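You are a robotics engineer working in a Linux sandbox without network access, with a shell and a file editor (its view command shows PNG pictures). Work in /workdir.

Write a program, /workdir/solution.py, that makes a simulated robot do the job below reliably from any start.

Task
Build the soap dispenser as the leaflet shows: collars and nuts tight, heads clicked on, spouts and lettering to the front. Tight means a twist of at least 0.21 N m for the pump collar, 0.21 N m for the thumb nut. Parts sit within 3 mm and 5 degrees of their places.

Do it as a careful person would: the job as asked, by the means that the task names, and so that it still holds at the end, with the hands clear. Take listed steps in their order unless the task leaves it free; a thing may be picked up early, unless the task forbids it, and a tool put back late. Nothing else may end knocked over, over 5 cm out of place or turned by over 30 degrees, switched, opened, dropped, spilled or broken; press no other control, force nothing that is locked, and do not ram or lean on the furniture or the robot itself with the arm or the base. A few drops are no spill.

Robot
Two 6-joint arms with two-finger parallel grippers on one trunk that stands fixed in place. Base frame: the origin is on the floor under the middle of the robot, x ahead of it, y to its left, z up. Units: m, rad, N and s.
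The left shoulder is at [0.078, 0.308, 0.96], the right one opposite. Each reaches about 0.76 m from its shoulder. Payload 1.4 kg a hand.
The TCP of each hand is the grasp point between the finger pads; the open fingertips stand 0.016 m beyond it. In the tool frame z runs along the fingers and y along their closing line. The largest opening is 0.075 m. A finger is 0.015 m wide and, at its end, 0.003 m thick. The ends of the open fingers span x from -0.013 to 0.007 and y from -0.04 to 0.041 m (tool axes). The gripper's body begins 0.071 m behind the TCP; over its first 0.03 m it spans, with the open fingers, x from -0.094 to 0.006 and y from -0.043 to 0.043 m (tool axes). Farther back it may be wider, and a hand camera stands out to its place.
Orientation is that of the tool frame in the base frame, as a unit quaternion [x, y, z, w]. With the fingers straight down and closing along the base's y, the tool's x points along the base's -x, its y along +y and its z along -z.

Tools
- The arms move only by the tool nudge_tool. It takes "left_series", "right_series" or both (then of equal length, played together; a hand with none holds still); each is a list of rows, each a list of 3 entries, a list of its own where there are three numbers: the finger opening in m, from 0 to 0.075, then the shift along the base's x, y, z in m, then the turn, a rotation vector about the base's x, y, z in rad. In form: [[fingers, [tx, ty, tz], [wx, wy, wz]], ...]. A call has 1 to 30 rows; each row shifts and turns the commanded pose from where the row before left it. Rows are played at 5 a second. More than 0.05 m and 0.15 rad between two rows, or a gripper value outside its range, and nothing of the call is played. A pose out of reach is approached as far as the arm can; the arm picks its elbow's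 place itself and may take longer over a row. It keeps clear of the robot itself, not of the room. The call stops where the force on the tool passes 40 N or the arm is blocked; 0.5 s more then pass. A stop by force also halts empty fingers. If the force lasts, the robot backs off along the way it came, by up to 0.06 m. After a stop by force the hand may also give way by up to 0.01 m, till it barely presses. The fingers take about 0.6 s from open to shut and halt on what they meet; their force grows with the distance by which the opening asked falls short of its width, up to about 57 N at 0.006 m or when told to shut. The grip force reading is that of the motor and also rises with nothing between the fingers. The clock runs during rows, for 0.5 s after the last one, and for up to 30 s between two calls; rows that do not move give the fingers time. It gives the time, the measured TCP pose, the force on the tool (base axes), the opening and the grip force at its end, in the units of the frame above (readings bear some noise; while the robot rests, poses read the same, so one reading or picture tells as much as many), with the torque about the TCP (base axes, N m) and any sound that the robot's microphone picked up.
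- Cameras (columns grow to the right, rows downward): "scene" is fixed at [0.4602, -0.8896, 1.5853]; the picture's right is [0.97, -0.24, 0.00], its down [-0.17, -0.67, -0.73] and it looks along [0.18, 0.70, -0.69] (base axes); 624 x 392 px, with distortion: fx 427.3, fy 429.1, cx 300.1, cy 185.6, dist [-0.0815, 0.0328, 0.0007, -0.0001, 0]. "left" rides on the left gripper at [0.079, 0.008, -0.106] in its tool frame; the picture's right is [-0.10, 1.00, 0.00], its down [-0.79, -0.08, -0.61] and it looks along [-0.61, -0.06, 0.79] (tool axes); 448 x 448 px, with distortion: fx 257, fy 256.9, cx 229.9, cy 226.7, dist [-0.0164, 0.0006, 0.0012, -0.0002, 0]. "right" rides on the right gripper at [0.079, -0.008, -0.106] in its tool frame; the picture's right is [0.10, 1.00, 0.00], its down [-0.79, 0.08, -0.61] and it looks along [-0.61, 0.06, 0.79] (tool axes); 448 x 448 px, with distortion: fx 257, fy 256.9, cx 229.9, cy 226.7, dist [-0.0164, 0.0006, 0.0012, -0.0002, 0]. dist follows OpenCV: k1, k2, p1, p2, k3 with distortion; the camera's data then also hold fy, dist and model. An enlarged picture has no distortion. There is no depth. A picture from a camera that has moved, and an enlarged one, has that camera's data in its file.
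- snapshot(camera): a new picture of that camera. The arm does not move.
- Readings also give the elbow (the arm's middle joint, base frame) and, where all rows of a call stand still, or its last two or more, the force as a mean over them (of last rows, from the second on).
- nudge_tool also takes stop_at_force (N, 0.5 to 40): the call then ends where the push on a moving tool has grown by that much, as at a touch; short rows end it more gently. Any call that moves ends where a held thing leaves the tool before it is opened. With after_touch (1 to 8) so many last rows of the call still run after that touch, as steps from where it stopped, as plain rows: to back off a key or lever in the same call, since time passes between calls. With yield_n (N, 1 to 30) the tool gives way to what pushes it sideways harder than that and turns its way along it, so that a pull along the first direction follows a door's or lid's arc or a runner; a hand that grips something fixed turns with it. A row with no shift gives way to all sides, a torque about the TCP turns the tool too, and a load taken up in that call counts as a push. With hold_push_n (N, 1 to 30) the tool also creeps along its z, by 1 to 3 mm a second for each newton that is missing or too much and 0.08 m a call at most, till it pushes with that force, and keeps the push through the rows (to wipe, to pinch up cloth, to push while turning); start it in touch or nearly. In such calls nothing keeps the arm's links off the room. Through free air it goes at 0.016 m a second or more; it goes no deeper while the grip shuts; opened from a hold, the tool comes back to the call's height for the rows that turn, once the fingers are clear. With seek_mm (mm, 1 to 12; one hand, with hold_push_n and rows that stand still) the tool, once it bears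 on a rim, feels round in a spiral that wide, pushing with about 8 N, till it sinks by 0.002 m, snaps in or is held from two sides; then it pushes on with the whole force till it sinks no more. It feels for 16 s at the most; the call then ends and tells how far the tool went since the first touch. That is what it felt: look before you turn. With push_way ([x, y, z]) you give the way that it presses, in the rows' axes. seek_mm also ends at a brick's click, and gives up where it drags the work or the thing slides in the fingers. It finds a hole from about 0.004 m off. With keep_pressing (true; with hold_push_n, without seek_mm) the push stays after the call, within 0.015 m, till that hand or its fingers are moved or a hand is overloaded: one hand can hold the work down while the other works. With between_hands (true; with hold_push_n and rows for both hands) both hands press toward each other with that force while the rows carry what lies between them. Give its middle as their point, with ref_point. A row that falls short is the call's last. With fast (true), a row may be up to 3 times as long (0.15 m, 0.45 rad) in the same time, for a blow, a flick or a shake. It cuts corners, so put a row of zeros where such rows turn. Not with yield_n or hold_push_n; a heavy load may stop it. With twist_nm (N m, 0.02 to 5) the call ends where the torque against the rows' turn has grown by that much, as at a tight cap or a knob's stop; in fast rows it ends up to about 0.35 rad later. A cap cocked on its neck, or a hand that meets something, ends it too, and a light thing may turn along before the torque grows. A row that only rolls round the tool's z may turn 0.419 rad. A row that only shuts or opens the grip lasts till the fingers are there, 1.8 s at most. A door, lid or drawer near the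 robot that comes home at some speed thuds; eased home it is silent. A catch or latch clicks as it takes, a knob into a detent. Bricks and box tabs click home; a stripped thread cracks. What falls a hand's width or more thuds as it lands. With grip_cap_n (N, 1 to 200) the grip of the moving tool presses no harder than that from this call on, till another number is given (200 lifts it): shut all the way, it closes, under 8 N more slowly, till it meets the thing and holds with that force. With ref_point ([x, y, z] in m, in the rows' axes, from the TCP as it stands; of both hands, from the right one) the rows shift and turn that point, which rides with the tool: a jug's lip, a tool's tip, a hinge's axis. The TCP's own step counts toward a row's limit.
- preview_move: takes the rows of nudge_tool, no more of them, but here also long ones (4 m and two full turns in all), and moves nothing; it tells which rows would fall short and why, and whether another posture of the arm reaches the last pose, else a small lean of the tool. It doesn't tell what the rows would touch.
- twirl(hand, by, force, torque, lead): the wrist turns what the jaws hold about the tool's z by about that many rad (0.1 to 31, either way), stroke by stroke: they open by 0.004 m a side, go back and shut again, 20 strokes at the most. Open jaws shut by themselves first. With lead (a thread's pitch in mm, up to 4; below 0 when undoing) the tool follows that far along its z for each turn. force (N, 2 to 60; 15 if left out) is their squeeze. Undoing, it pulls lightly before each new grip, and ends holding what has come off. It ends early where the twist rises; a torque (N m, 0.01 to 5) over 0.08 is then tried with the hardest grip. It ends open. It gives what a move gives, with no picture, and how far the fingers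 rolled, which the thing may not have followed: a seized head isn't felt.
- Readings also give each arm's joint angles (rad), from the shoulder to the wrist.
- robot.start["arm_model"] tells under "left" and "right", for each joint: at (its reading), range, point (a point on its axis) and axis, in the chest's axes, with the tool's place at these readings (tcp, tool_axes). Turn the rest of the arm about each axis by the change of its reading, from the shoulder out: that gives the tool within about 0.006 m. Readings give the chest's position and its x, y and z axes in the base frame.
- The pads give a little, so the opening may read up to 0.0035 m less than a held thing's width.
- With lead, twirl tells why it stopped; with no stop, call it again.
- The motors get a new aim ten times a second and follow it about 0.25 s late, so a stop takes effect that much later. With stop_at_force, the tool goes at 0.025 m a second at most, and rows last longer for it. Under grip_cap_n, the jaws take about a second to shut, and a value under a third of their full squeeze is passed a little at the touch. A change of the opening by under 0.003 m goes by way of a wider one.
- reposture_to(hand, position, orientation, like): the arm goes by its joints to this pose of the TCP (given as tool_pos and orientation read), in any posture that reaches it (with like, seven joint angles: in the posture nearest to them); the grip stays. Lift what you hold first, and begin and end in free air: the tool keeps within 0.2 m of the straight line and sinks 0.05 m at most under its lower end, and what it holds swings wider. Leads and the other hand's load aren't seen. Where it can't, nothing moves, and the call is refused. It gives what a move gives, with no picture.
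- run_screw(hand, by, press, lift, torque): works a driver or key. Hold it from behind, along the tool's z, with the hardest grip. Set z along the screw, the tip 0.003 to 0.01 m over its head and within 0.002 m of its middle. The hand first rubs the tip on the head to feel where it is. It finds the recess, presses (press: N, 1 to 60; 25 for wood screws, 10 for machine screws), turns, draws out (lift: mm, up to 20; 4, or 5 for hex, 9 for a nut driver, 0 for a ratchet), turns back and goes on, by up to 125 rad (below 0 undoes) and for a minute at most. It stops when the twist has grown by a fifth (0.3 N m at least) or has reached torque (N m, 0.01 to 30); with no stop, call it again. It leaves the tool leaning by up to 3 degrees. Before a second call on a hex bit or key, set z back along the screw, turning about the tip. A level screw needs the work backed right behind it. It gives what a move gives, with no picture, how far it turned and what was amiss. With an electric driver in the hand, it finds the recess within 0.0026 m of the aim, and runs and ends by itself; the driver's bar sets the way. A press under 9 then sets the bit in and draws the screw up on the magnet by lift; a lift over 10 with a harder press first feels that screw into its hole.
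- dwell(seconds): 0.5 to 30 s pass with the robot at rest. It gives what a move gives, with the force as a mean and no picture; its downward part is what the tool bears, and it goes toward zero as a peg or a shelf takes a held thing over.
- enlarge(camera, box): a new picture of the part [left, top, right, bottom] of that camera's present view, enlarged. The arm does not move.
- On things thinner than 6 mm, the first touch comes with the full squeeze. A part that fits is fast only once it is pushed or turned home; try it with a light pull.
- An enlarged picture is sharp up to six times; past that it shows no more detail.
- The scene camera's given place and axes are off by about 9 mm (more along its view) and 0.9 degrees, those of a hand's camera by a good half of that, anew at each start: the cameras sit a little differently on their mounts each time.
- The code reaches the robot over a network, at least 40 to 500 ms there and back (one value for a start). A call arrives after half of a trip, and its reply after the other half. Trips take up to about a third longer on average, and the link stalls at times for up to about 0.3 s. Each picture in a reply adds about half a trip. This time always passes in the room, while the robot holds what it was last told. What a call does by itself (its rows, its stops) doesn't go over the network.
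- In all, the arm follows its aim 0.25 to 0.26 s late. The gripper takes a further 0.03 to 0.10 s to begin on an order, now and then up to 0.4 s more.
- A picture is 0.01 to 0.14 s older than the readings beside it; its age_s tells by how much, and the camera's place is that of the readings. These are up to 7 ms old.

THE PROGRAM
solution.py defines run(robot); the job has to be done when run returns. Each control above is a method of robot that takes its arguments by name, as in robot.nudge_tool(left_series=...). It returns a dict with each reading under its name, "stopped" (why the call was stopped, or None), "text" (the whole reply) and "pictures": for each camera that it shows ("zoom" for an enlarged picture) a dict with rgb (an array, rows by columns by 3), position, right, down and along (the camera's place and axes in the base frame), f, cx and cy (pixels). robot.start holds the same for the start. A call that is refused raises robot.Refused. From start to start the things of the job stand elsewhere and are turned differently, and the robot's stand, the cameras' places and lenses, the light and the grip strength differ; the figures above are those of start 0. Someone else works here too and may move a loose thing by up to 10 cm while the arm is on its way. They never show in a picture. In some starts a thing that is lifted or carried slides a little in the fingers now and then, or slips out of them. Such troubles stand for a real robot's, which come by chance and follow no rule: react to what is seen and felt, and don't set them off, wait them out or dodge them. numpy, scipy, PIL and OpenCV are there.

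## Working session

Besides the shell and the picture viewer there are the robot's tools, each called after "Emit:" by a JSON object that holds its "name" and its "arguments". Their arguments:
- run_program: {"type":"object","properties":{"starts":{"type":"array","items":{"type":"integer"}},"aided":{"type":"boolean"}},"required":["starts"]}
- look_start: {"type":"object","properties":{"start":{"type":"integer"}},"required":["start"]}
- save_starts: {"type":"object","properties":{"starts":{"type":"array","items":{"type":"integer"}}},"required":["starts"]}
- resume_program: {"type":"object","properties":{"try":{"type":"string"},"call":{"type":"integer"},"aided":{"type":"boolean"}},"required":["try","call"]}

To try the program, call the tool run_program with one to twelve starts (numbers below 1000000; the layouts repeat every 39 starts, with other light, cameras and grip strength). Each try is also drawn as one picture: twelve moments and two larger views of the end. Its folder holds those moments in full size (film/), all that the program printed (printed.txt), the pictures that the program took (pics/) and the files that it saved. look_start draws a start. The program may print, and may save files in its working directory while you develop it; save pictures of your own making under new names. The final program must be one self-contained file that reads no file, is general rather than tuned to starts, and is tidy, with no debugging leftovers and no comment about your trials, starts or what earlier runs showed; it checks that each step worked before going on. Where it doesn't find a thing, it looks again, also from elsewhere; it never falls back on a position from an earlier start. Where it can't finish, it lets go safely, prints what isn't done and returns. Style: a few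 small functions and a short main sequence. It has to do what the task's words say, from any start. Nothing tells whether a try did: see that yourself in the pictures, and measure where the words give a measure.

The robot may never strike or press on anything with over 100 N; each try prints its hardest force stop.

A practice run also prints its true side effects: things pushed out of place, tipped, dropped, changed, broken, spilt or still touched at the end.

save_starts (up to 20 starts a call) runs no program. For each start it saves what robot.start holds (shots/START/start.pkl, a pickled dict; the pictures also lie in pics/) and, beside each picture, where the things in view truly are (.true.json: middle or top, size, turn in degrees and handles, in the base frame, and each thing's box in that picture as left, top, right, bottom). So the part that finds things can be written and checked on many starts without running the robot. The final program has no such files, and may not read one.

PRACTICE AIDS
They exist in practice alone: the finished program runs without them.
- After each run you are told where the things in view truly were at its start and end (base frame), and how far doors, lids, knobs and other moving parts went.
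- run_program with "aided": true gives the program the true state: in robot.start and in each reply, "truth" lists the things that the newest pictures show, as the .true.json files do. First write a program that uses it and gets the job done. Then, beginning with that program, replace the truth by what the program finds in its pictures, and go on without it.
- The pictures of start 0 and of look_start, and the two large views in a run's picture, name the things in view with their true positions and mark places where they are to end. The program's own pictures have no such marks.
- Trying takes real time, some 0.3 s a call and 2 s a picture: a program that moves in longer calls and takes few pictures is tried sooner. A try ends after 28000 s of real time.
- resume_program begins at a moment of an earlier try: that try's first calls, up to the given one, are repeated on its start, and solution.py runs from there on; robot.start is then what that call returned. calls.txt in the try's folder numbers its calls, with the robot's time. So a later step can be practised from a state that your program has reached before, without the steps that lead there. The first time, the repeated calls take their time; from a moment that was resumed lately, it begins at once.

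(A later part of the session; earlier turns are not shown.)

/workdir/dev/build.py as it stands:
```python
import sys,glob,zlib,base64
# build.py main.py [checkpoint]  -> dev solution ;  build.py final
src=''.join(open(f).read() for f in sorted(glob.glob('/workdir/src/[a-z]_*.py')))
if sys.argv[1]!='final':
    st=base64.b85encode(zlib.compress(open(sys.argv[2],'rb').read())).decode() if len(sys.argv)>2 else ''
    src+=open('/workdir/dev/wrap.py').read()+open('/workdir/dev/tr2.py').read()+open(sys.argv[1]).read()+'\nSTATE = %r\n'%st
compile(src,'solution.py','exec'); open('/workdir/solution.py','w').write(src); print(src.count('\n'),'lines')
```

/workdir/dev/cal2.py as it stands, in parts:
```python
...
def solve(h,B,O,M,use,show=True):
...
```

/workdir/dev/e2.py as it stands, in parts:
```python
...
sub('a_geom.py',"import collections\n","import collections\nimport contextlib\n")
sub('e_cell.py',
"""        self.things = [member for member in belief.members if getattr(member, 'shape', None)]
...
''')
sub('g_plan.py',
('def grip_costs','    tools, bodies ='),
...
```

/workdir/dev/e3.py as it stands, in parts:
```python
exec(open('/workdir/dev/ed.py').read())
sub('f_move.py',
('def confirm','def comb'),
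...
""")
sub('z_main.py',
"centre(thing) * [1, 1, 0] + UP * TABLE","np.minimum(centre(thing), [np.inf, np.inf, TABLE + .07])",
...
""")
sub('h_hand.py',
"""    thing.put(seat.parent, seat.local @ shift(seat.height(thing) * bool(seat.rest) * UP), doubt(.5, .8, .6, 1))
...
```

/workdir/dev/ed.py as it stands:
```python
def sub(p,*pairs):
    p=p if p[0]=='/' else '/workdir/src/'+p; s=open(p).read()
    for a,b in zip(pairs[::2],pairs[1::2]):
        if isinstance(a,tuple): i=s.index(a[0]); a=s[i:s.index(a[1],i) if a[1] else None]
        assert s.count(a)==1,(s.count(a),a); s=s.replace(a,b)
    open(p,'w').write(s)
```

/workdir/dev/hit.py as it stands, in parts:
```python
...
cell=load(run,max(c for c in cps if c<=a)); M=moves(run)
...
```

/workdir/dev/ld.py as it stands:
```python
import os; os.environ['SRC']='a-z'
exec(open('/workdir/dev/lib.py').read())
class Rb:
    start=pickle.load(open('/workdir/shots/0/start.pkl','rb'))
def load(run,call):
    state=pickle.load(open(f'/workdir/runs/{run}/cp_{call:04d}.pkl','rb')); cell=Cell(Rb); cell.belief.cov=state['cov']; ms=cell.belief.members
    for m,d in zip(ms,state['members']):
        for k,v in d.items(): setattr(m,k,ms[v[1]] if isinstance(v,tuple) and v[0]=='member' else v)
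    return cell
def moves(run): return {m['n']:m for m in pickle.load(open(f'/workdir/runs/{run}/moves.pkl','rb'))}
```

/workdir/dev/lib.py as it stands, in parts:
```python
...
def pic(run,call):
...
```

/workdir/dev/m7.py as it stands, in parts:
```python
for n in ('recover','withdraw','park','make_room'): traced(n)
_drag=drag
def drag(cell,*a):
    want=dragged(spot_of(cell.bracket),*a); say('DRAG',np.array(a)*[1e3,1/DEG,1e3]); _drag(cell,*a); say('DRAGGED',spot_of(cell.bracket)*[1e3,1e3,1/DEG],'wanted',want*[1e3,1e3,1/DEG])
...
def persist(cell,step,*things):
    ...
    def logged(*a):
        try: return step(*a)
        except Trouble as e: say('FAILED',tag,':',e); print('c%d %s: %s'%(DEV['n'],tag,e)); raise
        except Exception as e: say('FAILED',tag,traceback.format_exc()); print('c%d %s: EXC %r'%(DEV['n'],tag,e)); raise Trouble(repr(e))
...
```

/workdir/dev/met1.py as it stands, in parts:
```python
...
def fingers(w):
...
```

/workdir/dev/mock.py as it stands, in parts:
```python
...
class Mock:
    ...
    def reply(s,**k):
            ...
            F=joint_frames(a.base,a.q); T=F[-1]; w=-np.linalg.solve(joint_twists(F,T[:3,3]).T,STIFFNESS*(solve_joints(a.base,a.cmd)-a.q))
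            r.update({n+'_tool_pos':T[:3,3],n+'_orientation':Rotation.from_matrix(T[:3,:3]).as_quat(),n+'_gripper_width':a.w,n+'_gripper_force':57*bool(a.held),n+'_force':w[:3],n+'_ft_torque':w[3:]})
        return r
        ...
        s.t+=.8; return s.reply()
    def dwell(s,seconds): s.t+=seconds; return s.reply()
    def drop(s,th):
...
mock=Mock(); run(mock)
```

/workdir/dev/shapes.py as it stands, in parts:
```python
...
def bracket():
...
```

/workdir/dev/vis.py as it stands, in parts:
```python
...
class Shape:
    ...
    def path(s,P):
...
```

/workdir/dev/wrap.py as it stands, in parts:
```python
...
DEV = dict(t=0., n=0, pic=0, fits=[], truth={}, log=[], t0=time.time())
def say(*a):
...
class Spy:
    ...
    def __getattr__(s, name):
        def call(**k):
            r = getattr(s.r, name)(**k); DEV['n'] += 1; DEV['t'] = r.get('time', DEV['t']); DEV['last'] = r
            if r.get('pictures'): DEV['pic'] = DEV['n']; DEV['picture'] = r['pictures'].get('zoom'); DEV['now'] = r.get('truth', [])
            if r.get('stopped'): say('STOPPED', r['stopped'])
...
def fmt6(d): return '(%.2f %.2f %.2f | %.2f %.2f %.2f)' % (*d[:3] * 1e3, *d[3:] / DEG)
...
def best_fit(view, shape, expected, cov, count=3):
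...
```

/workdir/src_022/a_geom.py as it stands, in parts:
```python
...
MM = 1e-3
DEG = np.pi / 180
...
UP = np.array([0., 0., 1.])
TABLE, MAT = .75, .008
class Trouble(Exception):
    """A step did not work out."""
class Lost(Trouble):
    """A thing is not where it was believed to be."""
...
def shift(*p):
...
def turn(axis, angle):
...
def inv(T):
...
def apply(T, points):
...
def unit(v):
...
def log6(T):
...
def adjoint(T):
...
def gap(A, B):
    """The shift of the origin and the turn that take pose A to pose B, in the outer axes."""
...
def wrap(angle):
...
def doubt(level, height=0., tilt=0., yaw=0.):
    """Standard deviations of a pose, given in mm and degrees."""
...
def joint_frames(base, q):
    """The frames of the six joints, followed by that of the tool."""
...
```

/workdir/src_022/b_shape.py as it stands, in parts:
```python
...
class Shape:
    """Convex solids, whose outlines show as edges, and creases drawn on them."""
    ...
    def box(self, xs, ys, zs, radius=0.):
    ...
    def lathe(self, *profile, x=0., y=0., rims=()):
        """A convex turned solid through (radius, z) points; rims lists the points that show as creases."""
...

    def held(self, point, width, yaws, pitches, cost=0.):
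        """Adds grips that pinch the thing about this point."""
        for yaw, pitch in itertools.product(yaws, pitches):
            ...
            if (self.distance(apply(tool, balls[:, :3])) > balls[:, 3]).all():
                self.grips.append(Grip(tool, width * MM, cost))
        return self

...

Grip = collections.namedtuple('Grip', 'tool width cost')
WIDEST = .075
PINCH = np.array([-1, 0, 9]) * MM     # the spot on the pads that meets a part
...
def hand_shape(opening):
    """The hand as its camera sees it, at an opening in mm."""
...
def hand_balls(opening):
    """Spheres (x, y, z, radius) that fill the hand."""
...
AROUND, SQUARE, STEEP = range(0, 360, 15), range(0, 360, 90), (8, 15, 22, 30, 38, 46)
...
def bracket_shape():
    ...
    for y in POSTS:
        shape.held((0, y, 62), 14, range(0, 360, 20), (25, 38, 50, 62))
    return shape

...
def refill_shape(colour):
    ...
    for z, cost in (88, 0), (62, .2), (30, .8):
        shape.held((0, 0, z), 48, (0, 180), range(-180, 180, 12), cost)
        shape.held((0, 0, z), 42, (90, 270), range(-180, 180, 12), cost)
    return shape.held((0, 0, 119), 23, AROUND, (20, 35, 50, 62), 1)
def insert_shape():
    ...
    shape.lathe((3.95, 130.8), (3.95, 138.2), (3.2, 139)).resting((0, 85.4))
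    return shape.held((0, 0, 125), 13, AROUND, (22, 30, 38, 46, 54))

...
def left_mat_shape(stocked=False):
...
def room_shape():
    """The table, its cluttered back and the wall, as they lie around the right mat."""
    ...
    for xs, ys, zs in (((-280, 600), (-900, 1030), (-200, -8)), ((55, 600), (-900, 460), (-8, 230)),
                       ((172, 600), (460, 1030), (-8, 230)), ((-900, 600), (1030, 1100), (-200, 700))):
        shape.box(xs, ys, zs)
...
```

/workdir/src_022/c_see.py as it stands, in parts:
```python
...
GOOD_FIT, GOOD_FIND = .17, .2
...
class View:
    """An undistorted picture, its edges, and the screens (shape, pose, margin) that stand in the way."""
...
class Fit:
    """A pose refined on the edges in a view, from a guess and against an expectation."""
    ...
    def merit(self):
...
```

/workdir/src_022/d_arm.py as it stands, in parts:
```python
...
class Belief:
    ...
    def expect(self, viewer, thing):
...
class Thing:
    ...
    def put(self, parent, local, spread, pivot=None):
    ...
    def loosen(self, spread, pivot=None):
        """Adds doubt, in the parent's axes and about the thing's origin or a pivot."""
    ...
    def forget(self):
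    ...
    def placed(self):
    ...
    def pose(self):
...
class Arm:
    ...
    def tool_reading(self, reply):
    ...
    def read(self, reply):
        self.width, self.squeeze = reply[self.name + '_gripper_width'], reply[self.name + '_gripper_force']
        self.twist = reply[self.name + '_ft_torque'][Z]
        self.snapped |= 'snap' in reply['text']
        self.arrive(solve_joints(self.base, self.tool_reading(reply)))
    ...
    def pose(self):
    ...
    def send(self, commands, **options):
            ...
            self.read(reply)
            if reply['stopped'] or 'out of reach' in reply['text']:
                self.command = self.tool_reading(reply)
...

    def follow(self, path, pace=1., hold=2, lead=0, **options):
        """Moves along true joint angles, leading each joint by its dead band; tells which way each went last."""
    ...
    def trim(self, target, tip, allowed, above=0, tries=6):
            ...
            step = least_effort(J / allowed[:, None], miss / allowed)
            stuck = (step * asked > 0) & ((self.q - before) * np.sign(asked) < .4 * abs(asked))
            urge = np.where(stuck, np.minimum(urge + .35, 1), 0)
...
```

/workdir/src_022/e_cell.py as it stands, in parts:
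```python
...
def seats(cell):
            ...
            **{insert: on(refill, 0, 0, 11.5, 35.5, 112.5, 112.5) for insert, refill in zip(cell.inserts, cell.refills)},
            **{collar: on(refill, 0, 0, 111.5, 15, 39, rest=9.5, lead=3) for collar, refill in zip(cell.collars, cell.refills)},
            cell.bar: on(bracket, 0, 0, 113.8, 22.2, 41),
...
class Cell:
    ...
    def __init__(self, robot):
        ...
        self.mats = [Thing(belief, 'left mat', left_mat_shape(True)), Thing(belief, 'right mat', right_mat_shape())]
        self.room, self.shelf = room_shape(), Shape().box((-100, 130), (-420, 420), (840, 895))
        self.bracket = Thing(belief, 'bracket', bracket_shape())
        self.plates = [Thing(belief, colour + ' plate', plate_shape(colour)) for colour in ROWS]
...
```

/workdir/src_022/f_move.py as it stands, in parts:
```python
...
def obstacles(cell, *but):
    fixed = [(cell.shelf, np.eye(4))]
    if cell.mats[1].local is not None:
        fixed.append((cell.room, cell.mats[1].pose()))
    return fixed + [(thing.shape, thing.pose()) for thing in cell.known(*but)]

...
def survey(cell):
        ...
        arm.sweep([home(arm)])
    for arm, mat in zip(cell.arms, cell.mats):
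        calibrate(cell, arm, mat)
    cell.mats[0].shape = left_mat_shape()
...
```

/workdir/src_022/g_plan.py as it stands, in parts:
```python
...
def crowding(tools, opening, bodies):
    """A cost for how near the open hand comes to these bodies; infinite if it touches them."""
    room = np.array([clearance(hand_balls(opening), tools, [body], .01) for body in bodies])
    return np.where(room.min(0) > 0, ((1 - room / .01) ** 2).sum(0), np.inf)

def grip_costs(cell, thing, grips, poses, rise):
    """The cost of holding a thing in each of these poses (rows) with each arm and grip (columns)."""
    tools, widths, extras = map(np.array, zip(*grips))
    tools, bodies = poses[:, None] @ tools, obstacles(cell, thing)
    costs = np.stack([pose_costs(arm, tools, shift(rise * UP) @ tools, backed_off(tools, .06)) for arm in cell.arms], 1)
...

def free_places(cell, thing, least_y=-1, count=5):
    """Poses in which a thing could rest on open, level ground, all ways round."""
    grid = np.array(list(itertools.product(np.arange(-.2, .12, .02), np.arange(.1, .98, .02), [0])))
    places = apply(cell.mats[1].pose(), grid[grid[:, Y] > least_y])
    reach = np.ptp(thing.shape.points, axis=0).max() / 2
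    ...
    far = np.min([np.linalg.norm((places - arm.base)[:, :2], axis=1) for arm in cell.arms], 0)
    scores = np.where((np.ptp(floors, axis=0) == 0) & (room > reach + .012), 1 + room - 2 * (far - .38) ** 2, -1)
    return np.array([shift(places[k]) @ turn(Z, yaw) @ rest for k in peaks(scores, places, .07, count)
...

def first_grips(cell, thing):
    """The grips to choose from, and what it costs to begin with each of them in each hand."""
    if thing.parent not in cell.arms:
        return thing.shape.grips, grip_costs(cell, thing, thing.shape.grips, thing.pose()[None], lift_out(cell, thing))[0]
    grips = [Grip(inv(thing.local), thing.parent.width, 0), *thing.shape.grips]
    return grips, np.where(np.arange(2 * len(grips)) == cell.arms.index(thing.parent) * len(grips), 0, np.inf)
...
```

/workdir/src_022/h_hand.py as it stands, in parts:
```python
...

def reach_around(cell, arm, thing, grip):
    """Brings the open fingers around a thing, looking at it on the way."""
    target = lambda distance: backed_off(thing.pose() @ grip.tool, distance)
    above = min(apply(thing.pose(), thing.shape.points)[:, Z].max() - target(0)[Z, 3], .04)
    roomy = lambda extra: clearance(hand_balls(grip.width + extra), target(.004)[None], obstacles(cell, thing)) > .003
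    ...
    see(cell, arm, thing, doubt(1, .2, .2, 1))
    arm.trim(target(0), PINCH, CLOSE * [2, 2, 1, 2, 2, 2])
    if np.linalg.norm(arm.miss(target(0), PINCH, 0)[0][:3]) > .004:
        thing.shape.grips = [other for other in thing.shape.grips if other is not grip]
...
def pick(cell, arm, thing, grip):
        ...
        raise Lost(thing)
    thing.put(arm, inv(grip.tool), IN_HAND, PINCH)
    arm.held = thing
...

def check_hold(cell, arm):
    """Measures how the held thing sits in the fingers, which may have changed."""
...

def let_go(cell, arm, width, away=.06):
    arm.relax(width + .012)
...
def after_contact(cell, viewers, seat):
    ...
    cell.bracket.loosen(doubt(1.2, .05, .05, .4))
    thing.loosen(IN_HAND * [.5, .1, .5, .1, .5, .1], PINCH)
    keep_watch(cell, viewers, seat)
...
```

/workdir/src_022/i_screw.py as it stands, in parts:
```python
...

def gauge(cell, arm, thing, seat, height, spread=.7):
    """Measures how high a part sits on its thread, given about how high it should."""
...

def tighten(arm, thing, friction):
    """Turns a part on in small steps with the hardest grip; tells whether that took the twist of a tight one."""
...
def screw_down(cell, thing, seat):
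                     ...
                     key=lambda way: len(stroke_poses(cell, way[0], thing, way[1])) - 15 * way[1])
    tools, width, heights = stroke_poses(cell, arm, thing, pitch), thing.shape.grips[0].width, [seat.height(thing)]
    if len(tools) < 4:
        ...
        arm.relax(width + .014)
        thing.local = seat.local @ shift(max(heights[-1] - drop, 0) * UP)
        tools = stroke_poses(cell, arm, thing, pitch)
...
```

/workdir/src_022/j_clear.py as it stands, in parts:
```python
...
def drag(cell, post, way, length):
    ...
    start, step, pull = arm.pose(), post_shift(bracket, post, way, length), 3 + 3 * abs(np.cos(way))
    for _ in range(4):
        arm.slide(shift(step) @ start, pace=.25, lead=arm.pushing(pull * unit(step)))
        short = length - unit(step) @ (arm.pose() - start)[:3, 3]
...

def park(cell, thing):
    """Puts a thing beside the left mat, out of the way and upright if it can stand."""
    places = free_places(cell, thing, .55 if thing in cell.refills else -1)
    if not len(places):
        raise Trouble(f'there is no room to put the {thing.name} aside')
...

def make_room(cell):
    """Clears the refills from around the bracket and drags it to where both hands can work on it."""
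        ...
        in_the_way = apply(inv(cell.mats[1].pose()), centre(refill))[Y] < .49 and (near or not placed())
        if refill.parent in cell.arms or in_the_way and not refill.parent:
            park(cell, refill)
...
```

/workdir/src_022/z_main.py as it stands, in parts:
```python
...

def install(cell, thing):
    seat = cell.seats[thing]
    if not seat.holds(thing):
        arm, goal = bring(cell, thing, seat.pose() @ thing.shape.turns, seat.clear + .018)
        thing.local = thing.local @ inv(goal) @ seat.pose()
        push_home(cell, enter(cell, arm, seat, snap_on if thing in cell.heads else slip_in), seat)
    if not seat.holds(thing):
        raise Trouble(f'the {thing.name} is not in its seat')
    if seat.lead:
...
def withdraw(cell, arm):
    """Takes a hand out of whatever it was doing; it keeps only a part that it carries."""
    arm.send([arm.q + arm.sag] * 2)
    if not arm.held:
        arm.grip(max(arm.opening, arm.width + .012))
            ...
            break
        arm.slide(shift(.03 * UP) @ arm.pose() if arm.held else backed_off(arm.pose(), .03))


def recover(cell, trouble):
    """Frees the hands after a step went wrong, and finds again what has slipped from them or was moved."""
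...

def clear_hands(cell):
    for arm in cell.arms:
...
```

```bash
cd /workdir && cat > dev/e1.py <<'EOF'
exec(open('/workdir/dev/ed.py').read())
sub('b_shape.py',
 "def held(self, point, width, yaws, pitches, cost=0.):\n        \"\"\"Adds grips that pinch the thing about this point.\"\"\"",
 "def held(self, point, width, yaws, pitches, cost=0., play=1.):\n        \"\"\"Adds grips that pinch the thing about this point; play widens the miss that they allow.\"\"\"",
 "Grip(tool, width * MM, cost))","Grip(tool, width * MM, cost, play))",
 "'tool width cost')","'tool width cost play', defaults=(0., 1.))",
 "range(0, 360, 20), (25, 38, 50, 62))","range(0, 360, 20), (25, 38, 50, 62), play=1.5)",
 "(0, 180), range(-180, 180, 12), cost)","(0, 180), range(-180, 180, 12), cost, 2)",
 "(90, 270), range(-180, 180, 12), cost)","(90, 270), range(-180, 180, 12), cost, 2)",
 "shape.held((0, 0, 125), 13, AROUND, (22, 30, 38, 46, 54))","shape.held((0, 0, 126.5), 13, AROUND, (22, 30, 38, 46, 54))",
 "((172, 600), (460, 1030), (-8, 230)), ((-900, 600), (1030, 1100), (-200, 700))):",
 "((172, 600), (460, 1030), (-8, 230)), ((-900, 600), (1030, 1100), (-200, 130)),\n                       ((-900, 600), (955, 1100), (130, 700))):")
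sub('d_arm.py',
 "        self.twist = reply[self.name + '_ft_torque'][Z]\n",
 "        self.twist, self.angles = reply[self.name + '_ft_torque'][Z], list(reply[self.name + '_joint angles'])\n",
 ("            if reply['stopped'] or 'out of reach'","    def follow"),
 '''            if reply['stopped']:
                self.command = self.tool_reading(reply)
                raise Trouble(f'the {self.name} arm was {reply["stopped"]}')
        return reply

    def settle(self):
        """Commands the very pose that the arm is in, which also makes the command known again after a stop."""
        T = joint_frames(self.base, self.q + self.sag)[-1]
        try:
            reply = self.robot.reposture_to(hand=self.name, position=T[:3, 3].tolist(), like=self.angles,
                                            orientation=Rotation.from_matrix(T[:3, :3]).as_quat().tolist())
        except self.robot.Refused:
            self.send([self.q + self.sag] * 2)
        else:
            self.read(reply)
            self.command = self.tool_reading(reply) if reply['stopped'] else T

''',
 ("            stuck = (step * asked","            tap = "),
 '''            moved = (self.q - before) * np.sign(asked)
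            stuck, wild = (step * asked > 0) & (moved < .4 * abs(asked)), moved > 1.4 * abs(asked) + .003
            urge = np.clip(np.select([stuck, wild], [urge + .35, urge - .5], np.minimum(urge, 0)), -.6, 1)
''')
sub('e_cell.py',
 "on(refill, 0, 0, 111.5, 15, 39, rest=9.5, lead=3)","on(refill, 0, 0, 112.5, 14, 38, rest=8.5, lead=3)",
 "        self.room, self.shelf = room_shape(), Shape().box((-100, 130), (-420, 420), (840, 895))\n",
 "        self.room, self.trunk = room_shape(), Shape().box((-100, 165), (-450, 450), (740, 900), 20)\n        self.keep_out = Shape().lathe((240, 0), (240, 165))     # where a bracket that is lost may stand\n")
sub('f_move.py',
 ("    fixed = [(cell.shelf","    return fixed"),
 '''    fixed = [(cell.trunk, np.eye(4))]
    if cell.mats[1].local is not None:
        fixed.append((cell.room, cell.mats[1].pose()))
    if cell.bracket in cell.missing:
        fixed.append((cell.keep_out, shift(*cell.missing[cell.bracket][:2], TABLE)))
''',
 "    for arm, mat in zip(cell.arms, cell.mats):\n        calibrate(cell, arm, mat)",
 "    calibrate(cell, cell.right, cell.mats[1])\n    calibrate(cell, cell.left, cell.mats[0])")
sub('g_plan.py',
 ("    room = np.array([clearance(hand_balls(opening)","def grip_costs"),
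 '''    balls, costs = hand_balls(opening), 0
    for part, margin, weight in (balls[:, Z] > -.035, .01, 1), (balls[:, Z] < -.035, .014, 5):
        room = np.array([clearance(balls[part], tools, [body], margin) for body in bodies])
        costs = costs + np.where(room.min(0) > 0, weight * ((1 - room / margin) ** 2).sum(0), np.inf)
    return costs


''',
 "def grip_costs(cell, thing, grips, poses, rise):","def grip_costs(cell, thing, grips, poses, rise, ignored=()):",
 "tools, widths, extras = map(np.array, zip(*grips))","tools, widths, extras, _ = map(np.array, zip(*grips))",
 "poses[:, None] @ tools, obstacles(cell, thing)","poses[:, None] @ tools, obstacles(cell, thing, *ignored)",
 "def free_places(cell, thing, least_y=-1, count=5):","def free_places(cell, thing, region=lambda places: True, count=5):",
 "grid[grid[:, Y] > least_y])","grid)",
 "scores = np.where((np.ptp(floors, axis=0) == 0) & (room > reach + .012), 1 + room - 2 * (far - .38) ** 2, -1)",
 "fit = (np.ptp(floors, axis=0) == 0) & (room > reach + .012) & region(places)\n    scores = np.where(fit, 1 + room - 2 * (far - .38) ** 2, -1)",
 "def first_grips(cell, thing):","def first_grips(cell, thing, ignored=()):",
 "        return thing.shape.grips, grip_costs(cell, thing, thing.shape.grips, thing.pose()[None], lift_out(cell, thing))[0]\n",
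 "        grips = thing.shape.grips\n        return grips, grip_costs(cell, thing, grips, thing.pose()[None], lift_out(cell, thing), ignored)[0]\n",
 "Grip(inv(thing.local), thing.parent.width, 0)","Grip(inv(thing.local), thing.parent.width)")
sub('h_hand.py',
 "EMPTY = ","SLIDE = IN_HAND * [1, .1, 1, .1, 1, .1]\nEMPTY = ",
 "CLOSE * [2, 2, 1, 2, 2, 2])","CLOSE * [2, 2, 1, 2, 2, 2] * grip.play)",
 "[0][:3]) > .004:","[0][:3]) > .004 * grip.play:",
 "    reach_around(cell, arm, thing, grip)\n    arm.grip(0)\n",
 "    reach_around(cell, arm, thing, grip)\n    off = apply(inv(arm.pose()) @ thing.pose() @ grip.tool, PINCH) - PINCH\n    arm.grip(0)\n",
 "thing.put(arm, inv(grip.tool), IN_HAND, PINCH)","thing.put(arm, shift(off * [1, 0, 1]) @ inv(grip.tool), IN_HAND, PINCH)",
 ("def check_hold","def let_go"),
 '''def has_slid(cell, view, arm):
    """Whether a view shows the held thing away from where it is believed to sit in the fingers."""
    thing, lever = arm.held, adjoint(inv(arm.held.local) @ shift(PINCH))
    cell.hang_screens(view, arm, thing)
    expected, cov = cell.belief.expect(arm.camera, thing)
    wide = cov + lever * (4 * SLIDE) ** 2 @ lever.T
    near, far = Fit(view, thing.shape, expected, expected, wide, 2), best_fit(view, thing.shape, expected, wide)
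    fit = far if far and far.merit() > 1.2 * near.merit() else near
    off = log6(inv(expected) @ fit.pose)
    return fit.merit() < GOOD_FIT or off @ fit.weight @ np.linalg.solve(np.eye(6) + cov @ fit.weight, off) > 16


def check_hold(cell, arm):
    """Measures how the held thing sits in the fingers, which may have changed."""
    thing = arm.held
    for spread, margin in (.4, .016), (4, .03):
        thing.loosen(spread * SLIDE, PINCH)
        view = arm.photograph(apply(thing.pose(), thing.shape.points), margin)
        if spread < 1 and has_slid(cell, view, arm):
            thing.loosen(4 * SLIDE, PINCH)
        if arm.width > EMPTY and cell.measure(view, arm, thing):
            return
    raise Lost(thing)


''',
 "thing.loosen(IN_HAND * [.5, .1, .5, .1, .5, .1], PINCH)","thing.loosen(SLIDE * [.5, 1, .5, 1, .5, 1], PINCH)")
EOF
python3 dev/e1.py; grep -n "shelf" src/* dev/*.py | grep -v shelf2 | head; cat dev/lib.py | head -40; sed -n 1,12p runs/022_start46/calls.txt; ls runs/022_start46/pics | head -5;  ls runs/022_start46/pics | wc -l
```

```text
dev/e1.py:42: "        self.room, self.shelf = room_shape(), Shape().box((-100, 130), (-420, 420), (840, 895))\n",
dev/e1.py:45: ("    fixed = [(cell.shelf","    return fixed"),
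dev/hit.py:8:        for name,sh,P in [(t.name,t.shape,t.pose()) for t in cell.known()]+[('room',cell.room,cell.mats[1].pose()),('shelf',cell.shelf,np.eye(4))]:
dev/t.py:4:shelf=Shape().box((-100, 130), (-420, 420), (840, 895)); base=np.array([.06,.3,.96])
dev/t.py:10:        if sl>0: print(y,z,yaw,pitch,'x %.2f'%x,m[2],'shelf %.0f'%(1e3*clearance(hand_balls(.05),T[None],[(shelf,np.eye(4))],.2)[0]),'wrist',(F[4,:3,3]*1e3).round(),'r %.0f'%(1e3*np.hypot(*F[4,:2,3])),'cam',(apply(T,[.086,0,-.114])*1e3).round())
import pickle,glob,time,sys,os
_src=os.environ.get('SRC','abc')
for _f in sorted(glob.glob('/workdir/src/[%s]_*.py'%_src)): exec(compile(open(_f).read(),_f,'exec'),globals())
np.set_printoptions(precision=2,suppress=True,linewidth=200)
def draw(view,items,scale=1,gain=1.3,flip=True):
    im=cv2.resize(np.clip(view.smooth[...,::-1]*float(gain),0,255).astype(np.uint8),None,fx=scale,fy=scale,interpolation=cv2.INTER_CUBIC)
    for shape,T in items:
        o=Outline(view,shape,T,3 if scale==1 else 2)
        if len(o.points):
            for u,w in zip(o.project(T)[0],o.match(T,1.2)[1]):
                x,y=np.round((u+.5)*scale-.5).astype(int); im[y:y+scale,x:x+scale]=(0,255,0) if w>.15 else (255,0,255)
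    return im[::-1,::-1].copy() if flip else im
def sheet(ims,cols,name='/workdir/dev/v.png'):
    ims=list(ims); h=max(i.shape[0] for i in ims); w=max(i.shape[1] for i in ims)
    ims=[cv2.copyMakeBorder(i,0,h-i.shape[0],0,w-i.shape[1],0) for i in ims]
    while len(ims)%cols: ims.append(ims[0]*0)
    cv2.imwrite(name,np.vstack([np.hstack(ims[k:k+cols]) for k in range(0,len(ims),cols)]))
def bundle(par,sd,make,obs,sigs=(4,3,2,2,1.5,1.2,1.2,1.2),quiet=False):
    """make(dims)->dict of shapes; par: dims (scalars) and poses (arrays); obs: (view, shape name, fn(par)->T, pose names, screens fn)"""
    par={k:np.array(v,float) for k,v in par.items()}; p0={k:v.copy() for k,v in par.items()}; idx={}; n=0
    for k in sd: idx[k]=n; n+=par[k].size
    W=np.concatenate([np.ones(par[k].size)/np.ravel(sd[k])**2 for k in sd]); flat=lambda p:np.concatenate([p[k].ravel() for k in sd])
    dims=[k for k in sd if par[k].ndim==0]
    for sig in sigs:
        H=np.diag(W); g=-W*(flat(par)-flat(p0)); sc=[]; S=make(par); S2={k:make({**par,k:par[k]+.01}) for k in dims}
        for v,name,fn,names,scr in obs:
            T=fn(par); v.screens=scr(par,S) if scr else []; o=Outline(v,S[name],T,3)
            if len(o.points)<5: continue
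            U,N,_=o.project(T); d,w,Jp=o.match(T,sig); sc.append(w.mean()); cols=[]; J=[]; P=o.points
            for nm in names:
                if nm in sd:
                    for i in range(par[nm].size):
                        q=dict(par); q[nm]=par[nm].copy(); q[nm].flat[i]+=1e-6; J.append(Jp@log6(inv(T)@fn(q))/1e-6); cols.append(idx[nm]+i)
            for k in dims:
                if abs(S2[k][name].points-S[name].points).max()>0:
                    o.bind(S2[k][name]); J.append(((v.pixels(apply(T,o.points))-U)*N).sum(1)/.01); cols.append(idx[k])
            J=np.array(J).T; w=w/sig**2/2; H[np.ix_(cols,cols)]+=J.T@(J*w[:,None]); g[cols]+=J.T@(w*d)
        x=np.linalg.solve(H,g)
        for k in sd: par[k]=par[k]+x[idx[k]:idx[k]+par[k].size].reshape(par[k].shape)
    e=np.sqrt(np.diag(np.linalg.inv(H)))
1 4.0 s nudge_tool
2 6.4 s nudge_tool
3 7.8 s nudge_tool
4 8.1 s enlarge
5 9.8 s nudge_tool
6 10.1 s enlarge
7 12.4 s nudge_tool
8 12.7 s enlarge
9 17.4 s nudge_tool
10 17.7 s enlarge
11 23.5 s nudge_tool
12 23.8 s enlarge
000_left.json
000_left.png
000_right.json
000_right.png
000_scene.json
768
```

```bash
cd /workdir && cat > dev/e2.py <<'EOF'
exec(open('/workdir/dev/ed.py').read())
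sub('i_screw.py',
 "def gauge(cell, arm, thing, seat, height, spread=.7):",
 '''def take_hold(arm, thing, force):
    arm.grip(0, force)
    if not -.004 < arm.width - thing.shape.grips[0].width < .002:
        raise Trouble(f'the fingers have missed the {thing.name}')


def gauge(cell, arm, thing, seat, height, spread=.7):''',
 "def tighten(arm, thing, friction):",
 '''def swing_back(cell, arm, thing, pitch, share, height):
    """Lets go of a part, turns the hand back to a share of its stroke and gauges the part; gives the stroke from there."""
    seat = cell.seats[thing]
    arm.relax(thing.shape.grips[0].width + .014)
    thing.local = seat.local @ shift(height * UP)
    tools, before = stroke_poses(cell, arm, thing, pitch), centre(thing)
    if len(tools) < 4:
        raise Trouble(f'the hand has no room to turn the {thing.name}')
    now, goal = np.argmin([np.linalg.norm(gap(arm.pose(), tool)[3:]) for tool in tools]), int(share * len(tools))
    arm.sweep(tools[np.linspace(now, goal, abs(goal - now) + 1, dtype=int)], pace=2.2, fast=True)
    gauge(cell, arm, thing, seat, height)
    tools = shift(centre(thing) - before) @ tools[goal:]
    arm.trim(tools[0], PINCH, CLOSE * [5, 5, 1.6, 3, 3, 5], tries=3)
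    return tools


def tighten(arm, thing, friction):''',
 "    arm.grip(0)\n    step =","    take_hold(arm, thing, 200)\n    step =",
 ("    tools, width, heights = stroke_poses",None),
 '''    tools, width = stroke_poses(cell, arm, thing, pitch), thing.shape.grips[0].width
    if len(tools) < 4:
        raise Trouble(f'no hand can turn the {thing.name}')
    reach_around(cell, arm, thing, Grip(inv(thing.pose()) @ tools[0], width))
    drop, heights, twists, tight = seat.lead * (len(tools) - 1) / 36, [], [.1], False
    for _ in range(int(seat.height(thing) / drop * 1.5) + 12):
        heights.append(max(seat.height(thing), 0))
        tools, left = tools[:max(int(heights[-1] / seat.lead * 36) + 4, 6)], max(heights[-1] - drop, 0)
        take_hold(arm, thing, LIGHT_GRIP)
        stroke(arm, tools, heights[-1] - left, 1.5, 1.5)
        twists.append(arm.twist)
        if left < .5 * MM or (len(heights) > 4 and heights[-5] - heights[-1] < drop):
            swing_back(cell, arm, thing, pitch, .4, left)
            if tight := tighten(arm, thing, np.clip(np.median(twists), .08, .25)):
                break
        tools = swing_back(cell, arm, thing, pitch, 0, left)
    arm.relax(width + .014)
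    height = gauge(cell, arm, thing, seat, seat.height(thing))
    arm.slide(backed_off(arm.pose(), .06))
    if not tight or height > .0018:
        raise Trouble(f'the {thing.name} is not tight, {height / MM:.0f} mm above its seat')
''')
sub('j_clear.py',
 ("    for _ in range(4):\n        arm.slide(shift(step)","    let_go("),
 '''    drawn = lambda: unit(step) @ (arm.pose() - start)[:3, 3]
    try:
        for _ in range(4):
            arm.slide(shift(step) @ start, pace=.25, lead=arm.pushing(pull * unit(step)))
            if length - drawn() < .008:
                break
            pull = min(pull + (length - drawn()) / .008, 11)
    finally:
        x, y, yaw = dragged(spot_of(bracket), post, way, drawn())
        bracket.put(None, shift(x, y, TABLE) @ turn(Z, yaw), doubt(5, .5, .2, 7), apply(arm.pose(), PINCH))
''',
 ("def park(cell, thing):","    if not len(places)"),
 '''def park(cell, thing, region=lambda places: True):
    """Puts a thing out of the way, upright if it can stand; a refill goes beside the left mat."""
    aside = lambda places: (apply(inv(cell.mats[1].pose()), places)[:, Y] > .55) | (thing not in cell.refills)
    places = free_places(cell, thing, lambda places: region(places) & aside(places))
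''',
 "def make_room(cell):",
 '''def clear_way(cell, thing, goals, rise):
    """Puts aside the loose things that keep the hands from a part or from its goal poses."""
    ends = np.array([centre(thing), goals[0, :3, 3]])
    away = lambda places: np.linalg.norm(places[..., None, :2] - ends[:, :2], axis=-1).min(-1)

    def cost(ignored):
        onward = grip_costs(cell, thing, thing.shape.grips, goals, rise, ignored).min(0)
        return (first_grips(cell, thing, ignored)[1] + np.minimum(onward, 12)).min()

    for _ in range(3):
        near = [other for other in cell.known(thing, cell.bracket, *cell.mats) if not other.parent and away(centre(other)) < .2]
        if not near or (now := cost([])) < 6 or now <= cost(near) + 5:
            return
        blame = lambda other: (cost([each for each in near if each is not other]), -away(centre(other)))
        park(cell, max(near, key=blame), lambda places: away(places) > .17)


def make_room(cell):''',
 "        if refill.parent in cell.arms or in_the_way and not refill.parent:","        if in_the_way and not refill.parent:")
sub('z_main.py',
 ("def install","        thing.local = "),
 '''def install(cell, thing):
    seat = cell.seats[thing]
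    if not seat.holds(thing):
        goals, rise = seat.pose() @ thing.shape.turns, seat.clear + .018
        if thing.parent not in cell.arms:
            clear_way(cell, thing, goals, rise)
        arm, goal = bring(cell, thing, goals, rise)
''',
 "    arm.send([arm.q + arm.sag] * 2)\n    if not arm.held:","    arm.settle()\n    if not arm.held:",
 ("def recover(cell, trouble):","def clear_hands"),
 '''def check_bracket(cell):
    """Measures the bracket from afar, as it may have been pushed; tells whether it is seen."""
    cell.bracket.loosen(doubt(8, .2, .1, 5))
    return any(view_from(cell, arm, centre(cell.bracket), .36, 0, 20) and cell.look(arm, cell.bracket, margin=.04, least=.24)[0]
               for arm in sorted(cell.arms, key=lambda arm: arm.held is not None))


def lose(cell, thing):
    cell.missing[thing] = np.minimum(centre(thing), [np.inf, np.inf, TABLE + .07])
    thing.forget()
    if thing is cell.bracket and any(refill.parent is thing for refill in cell.refills):
        thing.shape.core = thing.shape.core[abs(thing.shape.core[:, Y]) > .097]


def find_again(cell, thing):
    place = cell.missing[thing]
    arms = sorted(cell.arms, key=lambda arm: (arm.held is not None, np.linalg.norm(place - arm.base)))
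    if not any(search_near(cell, arm, thing, place, .12) for arm in arms):
        comb(cell, [thing], table_lookouts(cell, place), on_table(cell))
    del cell.missing[thing]


def recover(cell, trouble, wanted):
    """Frees the hands after a step went wrong, and finds again what has slipped from them or was moved."""
    if isinstance(trouble, Lost) and trouble.thing is not cell.bracket and trouble.thing.parent not in cell.arms:
        lose(cell, trouble.thing)
    for arm in cell.arms:
        withdraw(cell, arm)
        if arm.held and arm.width < EMPTY:
            lose(cell, arm.held)
            arm.held = None
    if cell.bracket.placed() and not check_bracket(cell):
        lose(cell, cell.bracket)
    for thing in sorted(cell.missing, key=lambda thing: thing is not cell.bracket):
        find_again(cell, thing)
    for arm in cell.arms:
        if arm.held and arm.held not in wanted:
            park(cell, arm.held)
    if wanted and cell.bar.parent is not cell.bracket and misplacement(spot_of(cell.bracket), best_spot(cell)) > 1.3:
        make_room(cell)


def persist(cell, step, *things):
    """Does a step, and after trouble recovers and goes on with it from where things then are."""
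    trouble = None
    for _ in range(7):
        try:
            if trouble:
                recover(cell, trouble, things)
            return step(cell, *things)
        except Trouble as problem:
            trouble = problem
    raise trouble


''',
 "backed_off(arm.pose(), .03))\n","backed_off(arm.pose(), .03))\n    arm.settle()\n")
EOF
python3 dev/e2.py; sed -i 's/cell.shelf/cell.trunk/' dev/hit.py
grep -h "grip 0.0" runs/022_start4[369]/log.txt | awk '{w=$6; f=$7+0; if(w>24&&w<34) print (f>30?"hard":"light"), int(w*2)/2}' | sort | uniq -c
grep -h "fit . bracket" runs/022_start4[369]/log.txt | awk '{if($12>200){m=$8*(.4+.6*$10); print int(m*25)/25}}' | sort | uniq -c
```

```text
      1 hard 25.5
      3 hard 26
      6 hard 26.5
      7 hard 27
      1 hard 27.5
      1 hard 28.5
      3 hard 29
      6 hard 29.5
      7 hard 30
      1 hard 30.5
     18 light 26.5
     11 light 27
     19 light 27.5
     18 light 28
      4 light 29.5
     17 light 30
     26 light 30.5
      9 light 31
    104 0
      6 0.28
     45 0.32
     89 0.36
     91 0.4
     78 0.44
     42 0.48
     16 0.52
      8 0.56
```

```bash
cd /workdir && cat > dev/slid_t.py <<'EOF'
exec(open('/workdir/dev/ld.py').read())
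import json,collections
from PIL import Image
cell=Cell(Rb); SH={m.name:m.shape for m in cell.things}; SH['left mat']=left_mat_shape()
for run in sys.argv[1:]:
    F=pickle.load(open(f'runs/{run}/fits.pkl','rb')); M=moves(run); cnt=collections.Counter(f['pic'] for f in F); n=0
    for f in F:
        m=M.get(f['pic']-1)
        if cnt[f['pic']]>1 or not m or m['held']!=f['name']: continue
        p=glob.glob(f"runs/{run}/pics/*{f['pic']:03d}_zoom*.png") or glob.glob(f"runs/{run}/pics/{f['pic']:03d}_*.png")
        p=[x for x in p if int(os.path.basename(x).split('_')[0])==f['pic']][0]
        j=json.load(open(p[:-4]+'.json')); j['rgb']=np.array(Image.open(p).convert('RGB'))
        g=np.array(Image.open(f"runs/{run}/pics/000_{m['arm']}.png").convert('RGB'))[370:440,160:300].mean((0,1))
        view=View(j,g.mean()/g); view.screens=[(SH[a],b,c) for a,b,c in f['screens'][:-2] if a in SH]+[(hand_shape(round(f['widths'][1]/MM)),)+f['screens'][-1][1:]]
        local=inv(f['screens'][-1][1])@f['exp']; lever=adjoint(inv(local)@shift(PINCH)); expected,cov=f['exp'],f['cov']; sh=SH[f['name']]
        wide=cov+lever*(4*SLIDE)**2@lever.T
        near,far=Fit(view,sh,expected,expected,wide,2),best_fit(view,sh,expected,wide)
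        fit=far if far and far.merit()>1.2*near.merit() else near
        off=log6(inv(expected)@fit.pose); s=off@fit.weight@np.linalg.solve(np.eye(6)+cov@fit.weight,off) if fit.count else -1; n+=1
        if s>10 or fit is far or fit.merit()<.2: print(run,f['pic'],f['name'],'near %.2f far %.2f'%(near.merit(),far.merit() if far else 0),'FAR' if fit is far else '','sur %.0f'%s,(np.linalg.solve(lever,off)*np.r_[[1e3]*3,[1/DEG]*3]).round(1))
    print(run,n)
EOF
python3 dev/slid_t.py 022_start46 022_start49 022_start43
```

```text
Traceback (most recent call last):
  File "/workdir/dev/slid_t.py", line 11, in <module>
    p=[x for x in p if int(os.path.basename(x).split('_')[0])==f['pic']][0]
      ~~~~~~~~~~~~~~~~~~~~~~~~~~~~~~~~~~~~~~~~~~~~~~~~~~~~~~~~~~~~~~~~~~^^^
IndexError: list index out of range
```

```bash
cd /workdir && ls runs/022_start46/pics | sed -n '5,14p;760,768p'; cat dev/show.py; grep -c enlarge runs/022_start46/calls.txt
```

```text
000_scene.json
000_scene.png
005_zoom.json
005_zoom.png
007_zoom.json
007_zoom.png
010_zoom.json
010_zoom.png
012_zoom.json
012_zoom.png
968_zoom.png
974_zoom.json
974_zoom.png
980_zoom.json
980_zoom.png
986_zoom.json
986_zoom.png
993_zoom.json
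993_zoom.png
# show.py cols run call call ... [run call ...] : raw pictures (upright), v<call> for overlays
exec(open('/workdir/dev/lib.py').read())
ims=[]
for a in sys.argv[2:]:
    if '_' in a: run=a; continue
    im=cv2.imread(f'/workdir/runs/{run}/v{int(a[1:]):04d}.jpg') if a[0]=='v' else np.clip(255*(pic(run,int(a))['rgb'][::-1,::-1,::-1]/255)**.75,0,255).astype(np.uint8)
    im=im.copy(); cv2.putText(im,run[4:]+' '+a,(3,12),0,.4,(0,255,255),1); ims.append(im)
sheet(ims,int(sys.argv[1]))
381
```

```bash
cd /workdir && grep -n "def pic" -A8 dev/lib.py && python3 - <<'EOF'
exec(open('/workdir/dev/ed.py').read())
sub('/workdir/dev/slid_t.py',("        p=glob.glob","        g=np.array"),"        j=pic(run,f['pic'])\n")
EOF
python3 dev/slid_t.py 022_start46 022_start49 022_start43
```

```text
43:def picfile(run,call):
44-    run=run if '/' in run else '/workdir/runs/'+run
45-    calls=[int(l.split()[0]) for l in open(run+'/calls.txt') if 'enlarge' in l]; fs=sorted(glob.glob(run+'/pics/*_zoom.png'),key=lambda f:int(f.split('/')[-1].split('_')[0]))
46-    return fs[len(fs)-len(calls)+calls.index(call)]
47:def pic(run,call):
48-    import json; f=picfile(run,call); d=json.load(open(f[:-3]+'json')); d['rgb']=cv2.imread(f)[...,::-1].copy(); return d
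49-def fmt(T): return '(%.1f %.1f %.1f | %.1f %.1f %.1f)' % (*T[:3, 3] * 1e3, *log6(T)[3:] / DEG)
50-def shape_of(n):
51-    w=n.split()
52-    if w[-1]=='plate': return plate_shape(w[0])
53-    if w[-1]=='refill': return refill_shape(w[0])
54-    return {'bracket':bracket_shape,'insert':insert_shape,'collar':collar_shape,'lock':bar_shape,'nut':nut_shape,'head':head_shape,'left':left_mat_shape,'right':right_mat_shape}[w[0]]()
55-import functools; shape_of=functools.lru_cache(None)(shape_of)
022_start46 87 orange plate near 0.20 far 0.58 FAR sur 2 [-1.5 -0.  -1.2 -0.  -1.  -0.1]
022_start46 124 purple plate near 0.20 far 0.43 FAR sur 1 [-1.  -0.2 -0.7 -0.6 -1.1 -0.2]
022_start46 227 orange refill near 0.46 far 0.56 FAR sur 4 [ 1.7 -0.1 -2.8 -0.6 -1.6  0.4]
022_start46 306 purple refill near 0.31 far 0.46 FAR sur 35 [ 8.2 -0.4  4.7  0.4 -2.6 -0.1]
022_start46 403 purple refill near 0.22 far 0.30 FAR sur 69 [ 9.2 -0.2  5.3  0.3 -1.2  0.4]
022_start46 449 green refill near 0.20 far 0.39 FAR sur 561 [13.2 -0.   8.  -1.  -2.9  0.3]
022_start46 869 collar 3 near 0.09 far 0.53 FAR sur 8 [-5.1 -0.   1.   1.  -0.5 -0.6]
022_start46 1339 head 1 near 0.13 far 0.23 FAR sur 9 [-1.  -0.  -0.6  3.1  1.9 -1.7]
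022_start46 1391 head 2 near 0.13 far 0.24 FAR sur 10 [-1.1  0.  -0.7  3.2  4.1 -0.7]
022_start46 1450 head 3 near 0.13 far 0.28 FAR sur 1 [-0.7  0.1 -0.9  0.3  1.5  0.4]
022_start46 37
022_start49 95 orange plate near 0.48 far 0.59 FAR sur 1 [-0.3  0.  -2.  -0.2  0.3 -0.4]
022_start49 145 purple plate near 0.38 far 0.57 FAR sur 6 [-1.   0.2 -2.4  1.4  4.1  0.3]
022_start49 147 purple plate near 0.51 far 0.52  sur 45 [-2.7 -0.6  3.3 -0.2  9.1 -0.1]
022_start49 245 green plate near 0.33 far 0.43 FAR sur 33 [-4.8  0.3  4.3  0.8 13.3  1.1]
022_start49 247 green plate near 0.54 far 0.54  sur 36 [-3.4  0.   4.2 -0.6  7.6 -0.4]
022_start49 374 purple refill near 0.30 far 0.46 FAR sur 28 [ 3.   0.3  1.4 -0.5  1.2 -0.5]
022_start49 632 collar 1 near 0.00 far 0.58 FAR sur 2 [-2.7  0.1  1.4 -0.2 -0.1  0.1]
022_start49 1179 nut 2 near 0.29 far 0.55 FAR sur 4 [ 0.7 -0.   1.2 -0.2 -0.5  0. ]
022_start49 1410 head 3 near 0.17 far 0.29 FAR sur 2 [-2.1  0.   0.6  0.3  0.4  0.7]
022_start49 36
022_start43 224 orange plate near 0.35 far 0.58 FAR sur 3 [-2.2  0.2  0.3 -1.1 -0.4  0.5]
022_start43 285 purple plate near 0.31 far 0.49 FAR sur 2 [-1.9 -0.1 -0.1 -0.7 -1.1 -0.5]
022_start43 342 green plate near 0.19 far 0.54 FAR sur 5 [-2.6  0.2  1.6 -1.  -1.   1.4]
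022_start43 459 orange refill near 0.24 far 0.48 FAR sur 49 [ 1.7 -0.   4.9 -0.2 -0.3 -0. ]
022_start43 573 green refill near 0.37 far 0.53 FAR sur 6 [ 1.3  0.1  1.6 -1.5 -3.7  0.6]
022_start43 1040 insert 2 near 0.32 far 0.42 FAR sur 1 [-0.4 -0.1 -1.7 -0.1 -1.4  0.1]
022_start43 1076 insert 3 near 0.30 far 0.40 FAR sur 1 [ 1.  -0.1  0.2  0.1 -1.4 -0.1]
022_start43 1135 collar 1 near 0.09 far 0.62 FAR sur 1 [ 0.8  0.1  0.9  0.2  0.1 -0.2]
022_start43 1252 collar 2 near 0.09 far 0.64 FAR sur 1 [ 1.   0.1  1.5 -0.3  0.4  0.3]
022_start43 1387 collar 3 near 0.10 far 0.60 FAR sur 1 [ 1.   0.   1.   0.1  0.3 -0.1]
022_start43 1634 nut 1 near 0.08 far 0.50 FAR sur 1 [ 2.   0.1 -1.1  0.3  0.6 -0.1]
022_start43 1988 head 2 near 0.14 far 0.27 FAR sur 1 [-0.8  0.  -1.4  0.3 -0.   0. ]
022_start43 2051 head 3 near 0.18 far 0.29 FAR sur 14 [-1.3  0.1 -1.  -4.4 -0.7  1. ]
022_start43 2053 head 3 near 0.16 far 0.29 FAR sur 28 [-1.8 -0.1  0.4  1.5 -0.4 -3.5]
022_start43 40
```

```bash
cd /workdir && python3 - <<'EOF'
exec(open('/workdir/dev/ed.py').read())
sub('/workdir/dev/mock.py',"n+'_force':w[:3]","n+'_joint angles':[0]*7,n+'_force':w[:3]","    def dwell(","    def reposture_to(s,hand,position,orientation,like):\n        a=s.A[hand]; a.cmd=shift(position); a.cmd[:3,:3]=Rotation.from_quat(orientation).as_matrix(); return s.reply()\n    def dwell(")
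sub('/workdir/dev/m7.py',"('recover','withdraw','park','make_room')","('recover','withdraw','park','make_room','check_bracket','lose','find_again')",
 "_drag=drag\n","""_slid=has_slid
def has_slid(cell,view,arm):
    r=_slid(cell,view,arm)
    if r: say('SLID',arm.held.name)
    return r
_settle=Arm.settle
def settle(s):
    n=DEV['n']; a=s.pose(); _settle(s); say('settle',s.name,DEV.get('tool'),fmt6(gap(a,s.pose())))
Arm.settle=settle
_recover=recover
def recover(*a):
    try: return _recover(*a)
    except Trouble as e: say('FAILED recover :',e); print('c%d recover: %s'%(DEV['n'],e)); raise
_drag=drag
""","print('c%d %s: %s'%(DEV['n'],tag,e))","print('c%d %s: %s'%(DEV['n'],tag,str(e)[:90]))")
sub('/workdir/dev/wrap.py',"DEV['last'] = r\n","DEV['last'] = r; DEV['tool'] = name\n")
EOF
python3 dev/build.py dev/m7.py; (time timeout 560 python3 dev/mock.py 15 > dev/mock15.out 2>&1) 2>&1 | grep real & (time timeout 560 python3 dev/mock.py 2 > dev/mock2.out 2>&1) 2>&1 | grep real; wait; tail -n 8 dev/mock15.out dev/mock2.out; for k in 15 2; do grep -E "CHECKPOINT|park|HIT|FAILED" dev/mock$k/log.txt | cut -c1-110 | head -30; done
```

```text
2266 lines
real	9m20.038s
real	9m20.052s
==> dev/mock15.out <==

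==> dev/mock2.out <==
 140.9 c84 CHECKPOINT survey
 140.9 c84 park orange refill 
 198.8 c119 FAILED make_room : lost sight of the bracket
 207.3 c128 CHECKPOINT make_room
 207.3 c128 park purple refill 
 274.5 c170 MOCK HIT {'bracket': np.float64(-0.004039932832640069)}
 282.7 c175 CHECKPOINT orange plate
 325.0 c204 MOCK HIT {'bracket': np.float64(-0.002103522696305335)}
 333.9 c210 CHECKPOINT purple plate
 388.7 c247 CHECKPOINT green plate
 443.9 c284 CHECKPOINT orange refill
 508.5 c329 CHECKPOINT purple refill
 561.8 c366 CHECKPOINT green refill
 626.0 c408 CHECKPOINT insert 1
 680.1 c444 CHECKPOINT insert 2
 740.4 c487 CHECKPOINT insert 3
 807.3 c530 FAILED collar 1 : the fingers have missed the collar 1
 826.8 c545 FAILED collar 1 : the fingers have missed the collar 1
 846.3 c560 FAILED collar 1 : the fingers have missed the collar 1
 123.2 c74 CHECKPOINT survey
 123.2 c74 park orange refill 
 157.3 c96 CHECKPOINT make_room
 196.0 c123 MOCK HIT {'bracket': np.float64(-0.0046279479786323265)}
 204.9 c129 CHECKPOINT orange plate
 247.9 c161 CHECKPOINT purple plate
 299.1 c200 MOCK HIT {'bracket': np.float64(-0.004301510823473664)}
 308.0 c206 CHECKPOINT green plate
 366.6 c249 CHECKPOINT orange refill
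 421.0 c288 CHECKPOINT purple refill
 541.6 c373 CHECKPOINT green refill
 602.1 c412 CHECKPOINT insert 1
 655.5 c449 CHECKPOINT insert 2
 706.7 c483 CHECKPOINT insert 3
 777.6 c538 MOCK HIT {'collar': np.float64(-0.004756733499082403)}
 778.6 c539 FAILED collar 1 : the fingers have missed the collar 1
 812.3 c560 MOCK HIT {'collar': np.float64(-0.003430694699423344)}
 813.3 c561 FAILED collar 1 : the fingers have missed the collar 1
 847.2 c582 MOCK HIT {'collar': np.float64(-0.0038214040134521066)}
 848.2 c583 FAILED collar 1 : the fingers have missed the collar 1
 877.9 c601 MOCK HIT {'collar': np.float64(-0.0037843658470753006)}
 878.9 c602 FAILED collar 1 : the fingers have missed the collar 1
 908.4 c620 MOCK HIT {'collar': np.float64(-0.0037175958177070004)}
 909.4 c621 FAILED collar 1 : the fingers have missed the collar 1
 938.9 c639 MOCK HIT {'collar': np.float64(-0.00371000117764409)}
 939.9 c640 FAILED collar 1 : the fingers have missed the collar 1
```

```bash
cd /workdir && python3 dev/build.py dev/m7.py && cp -r src src_025
```

```text
2266 lines
```

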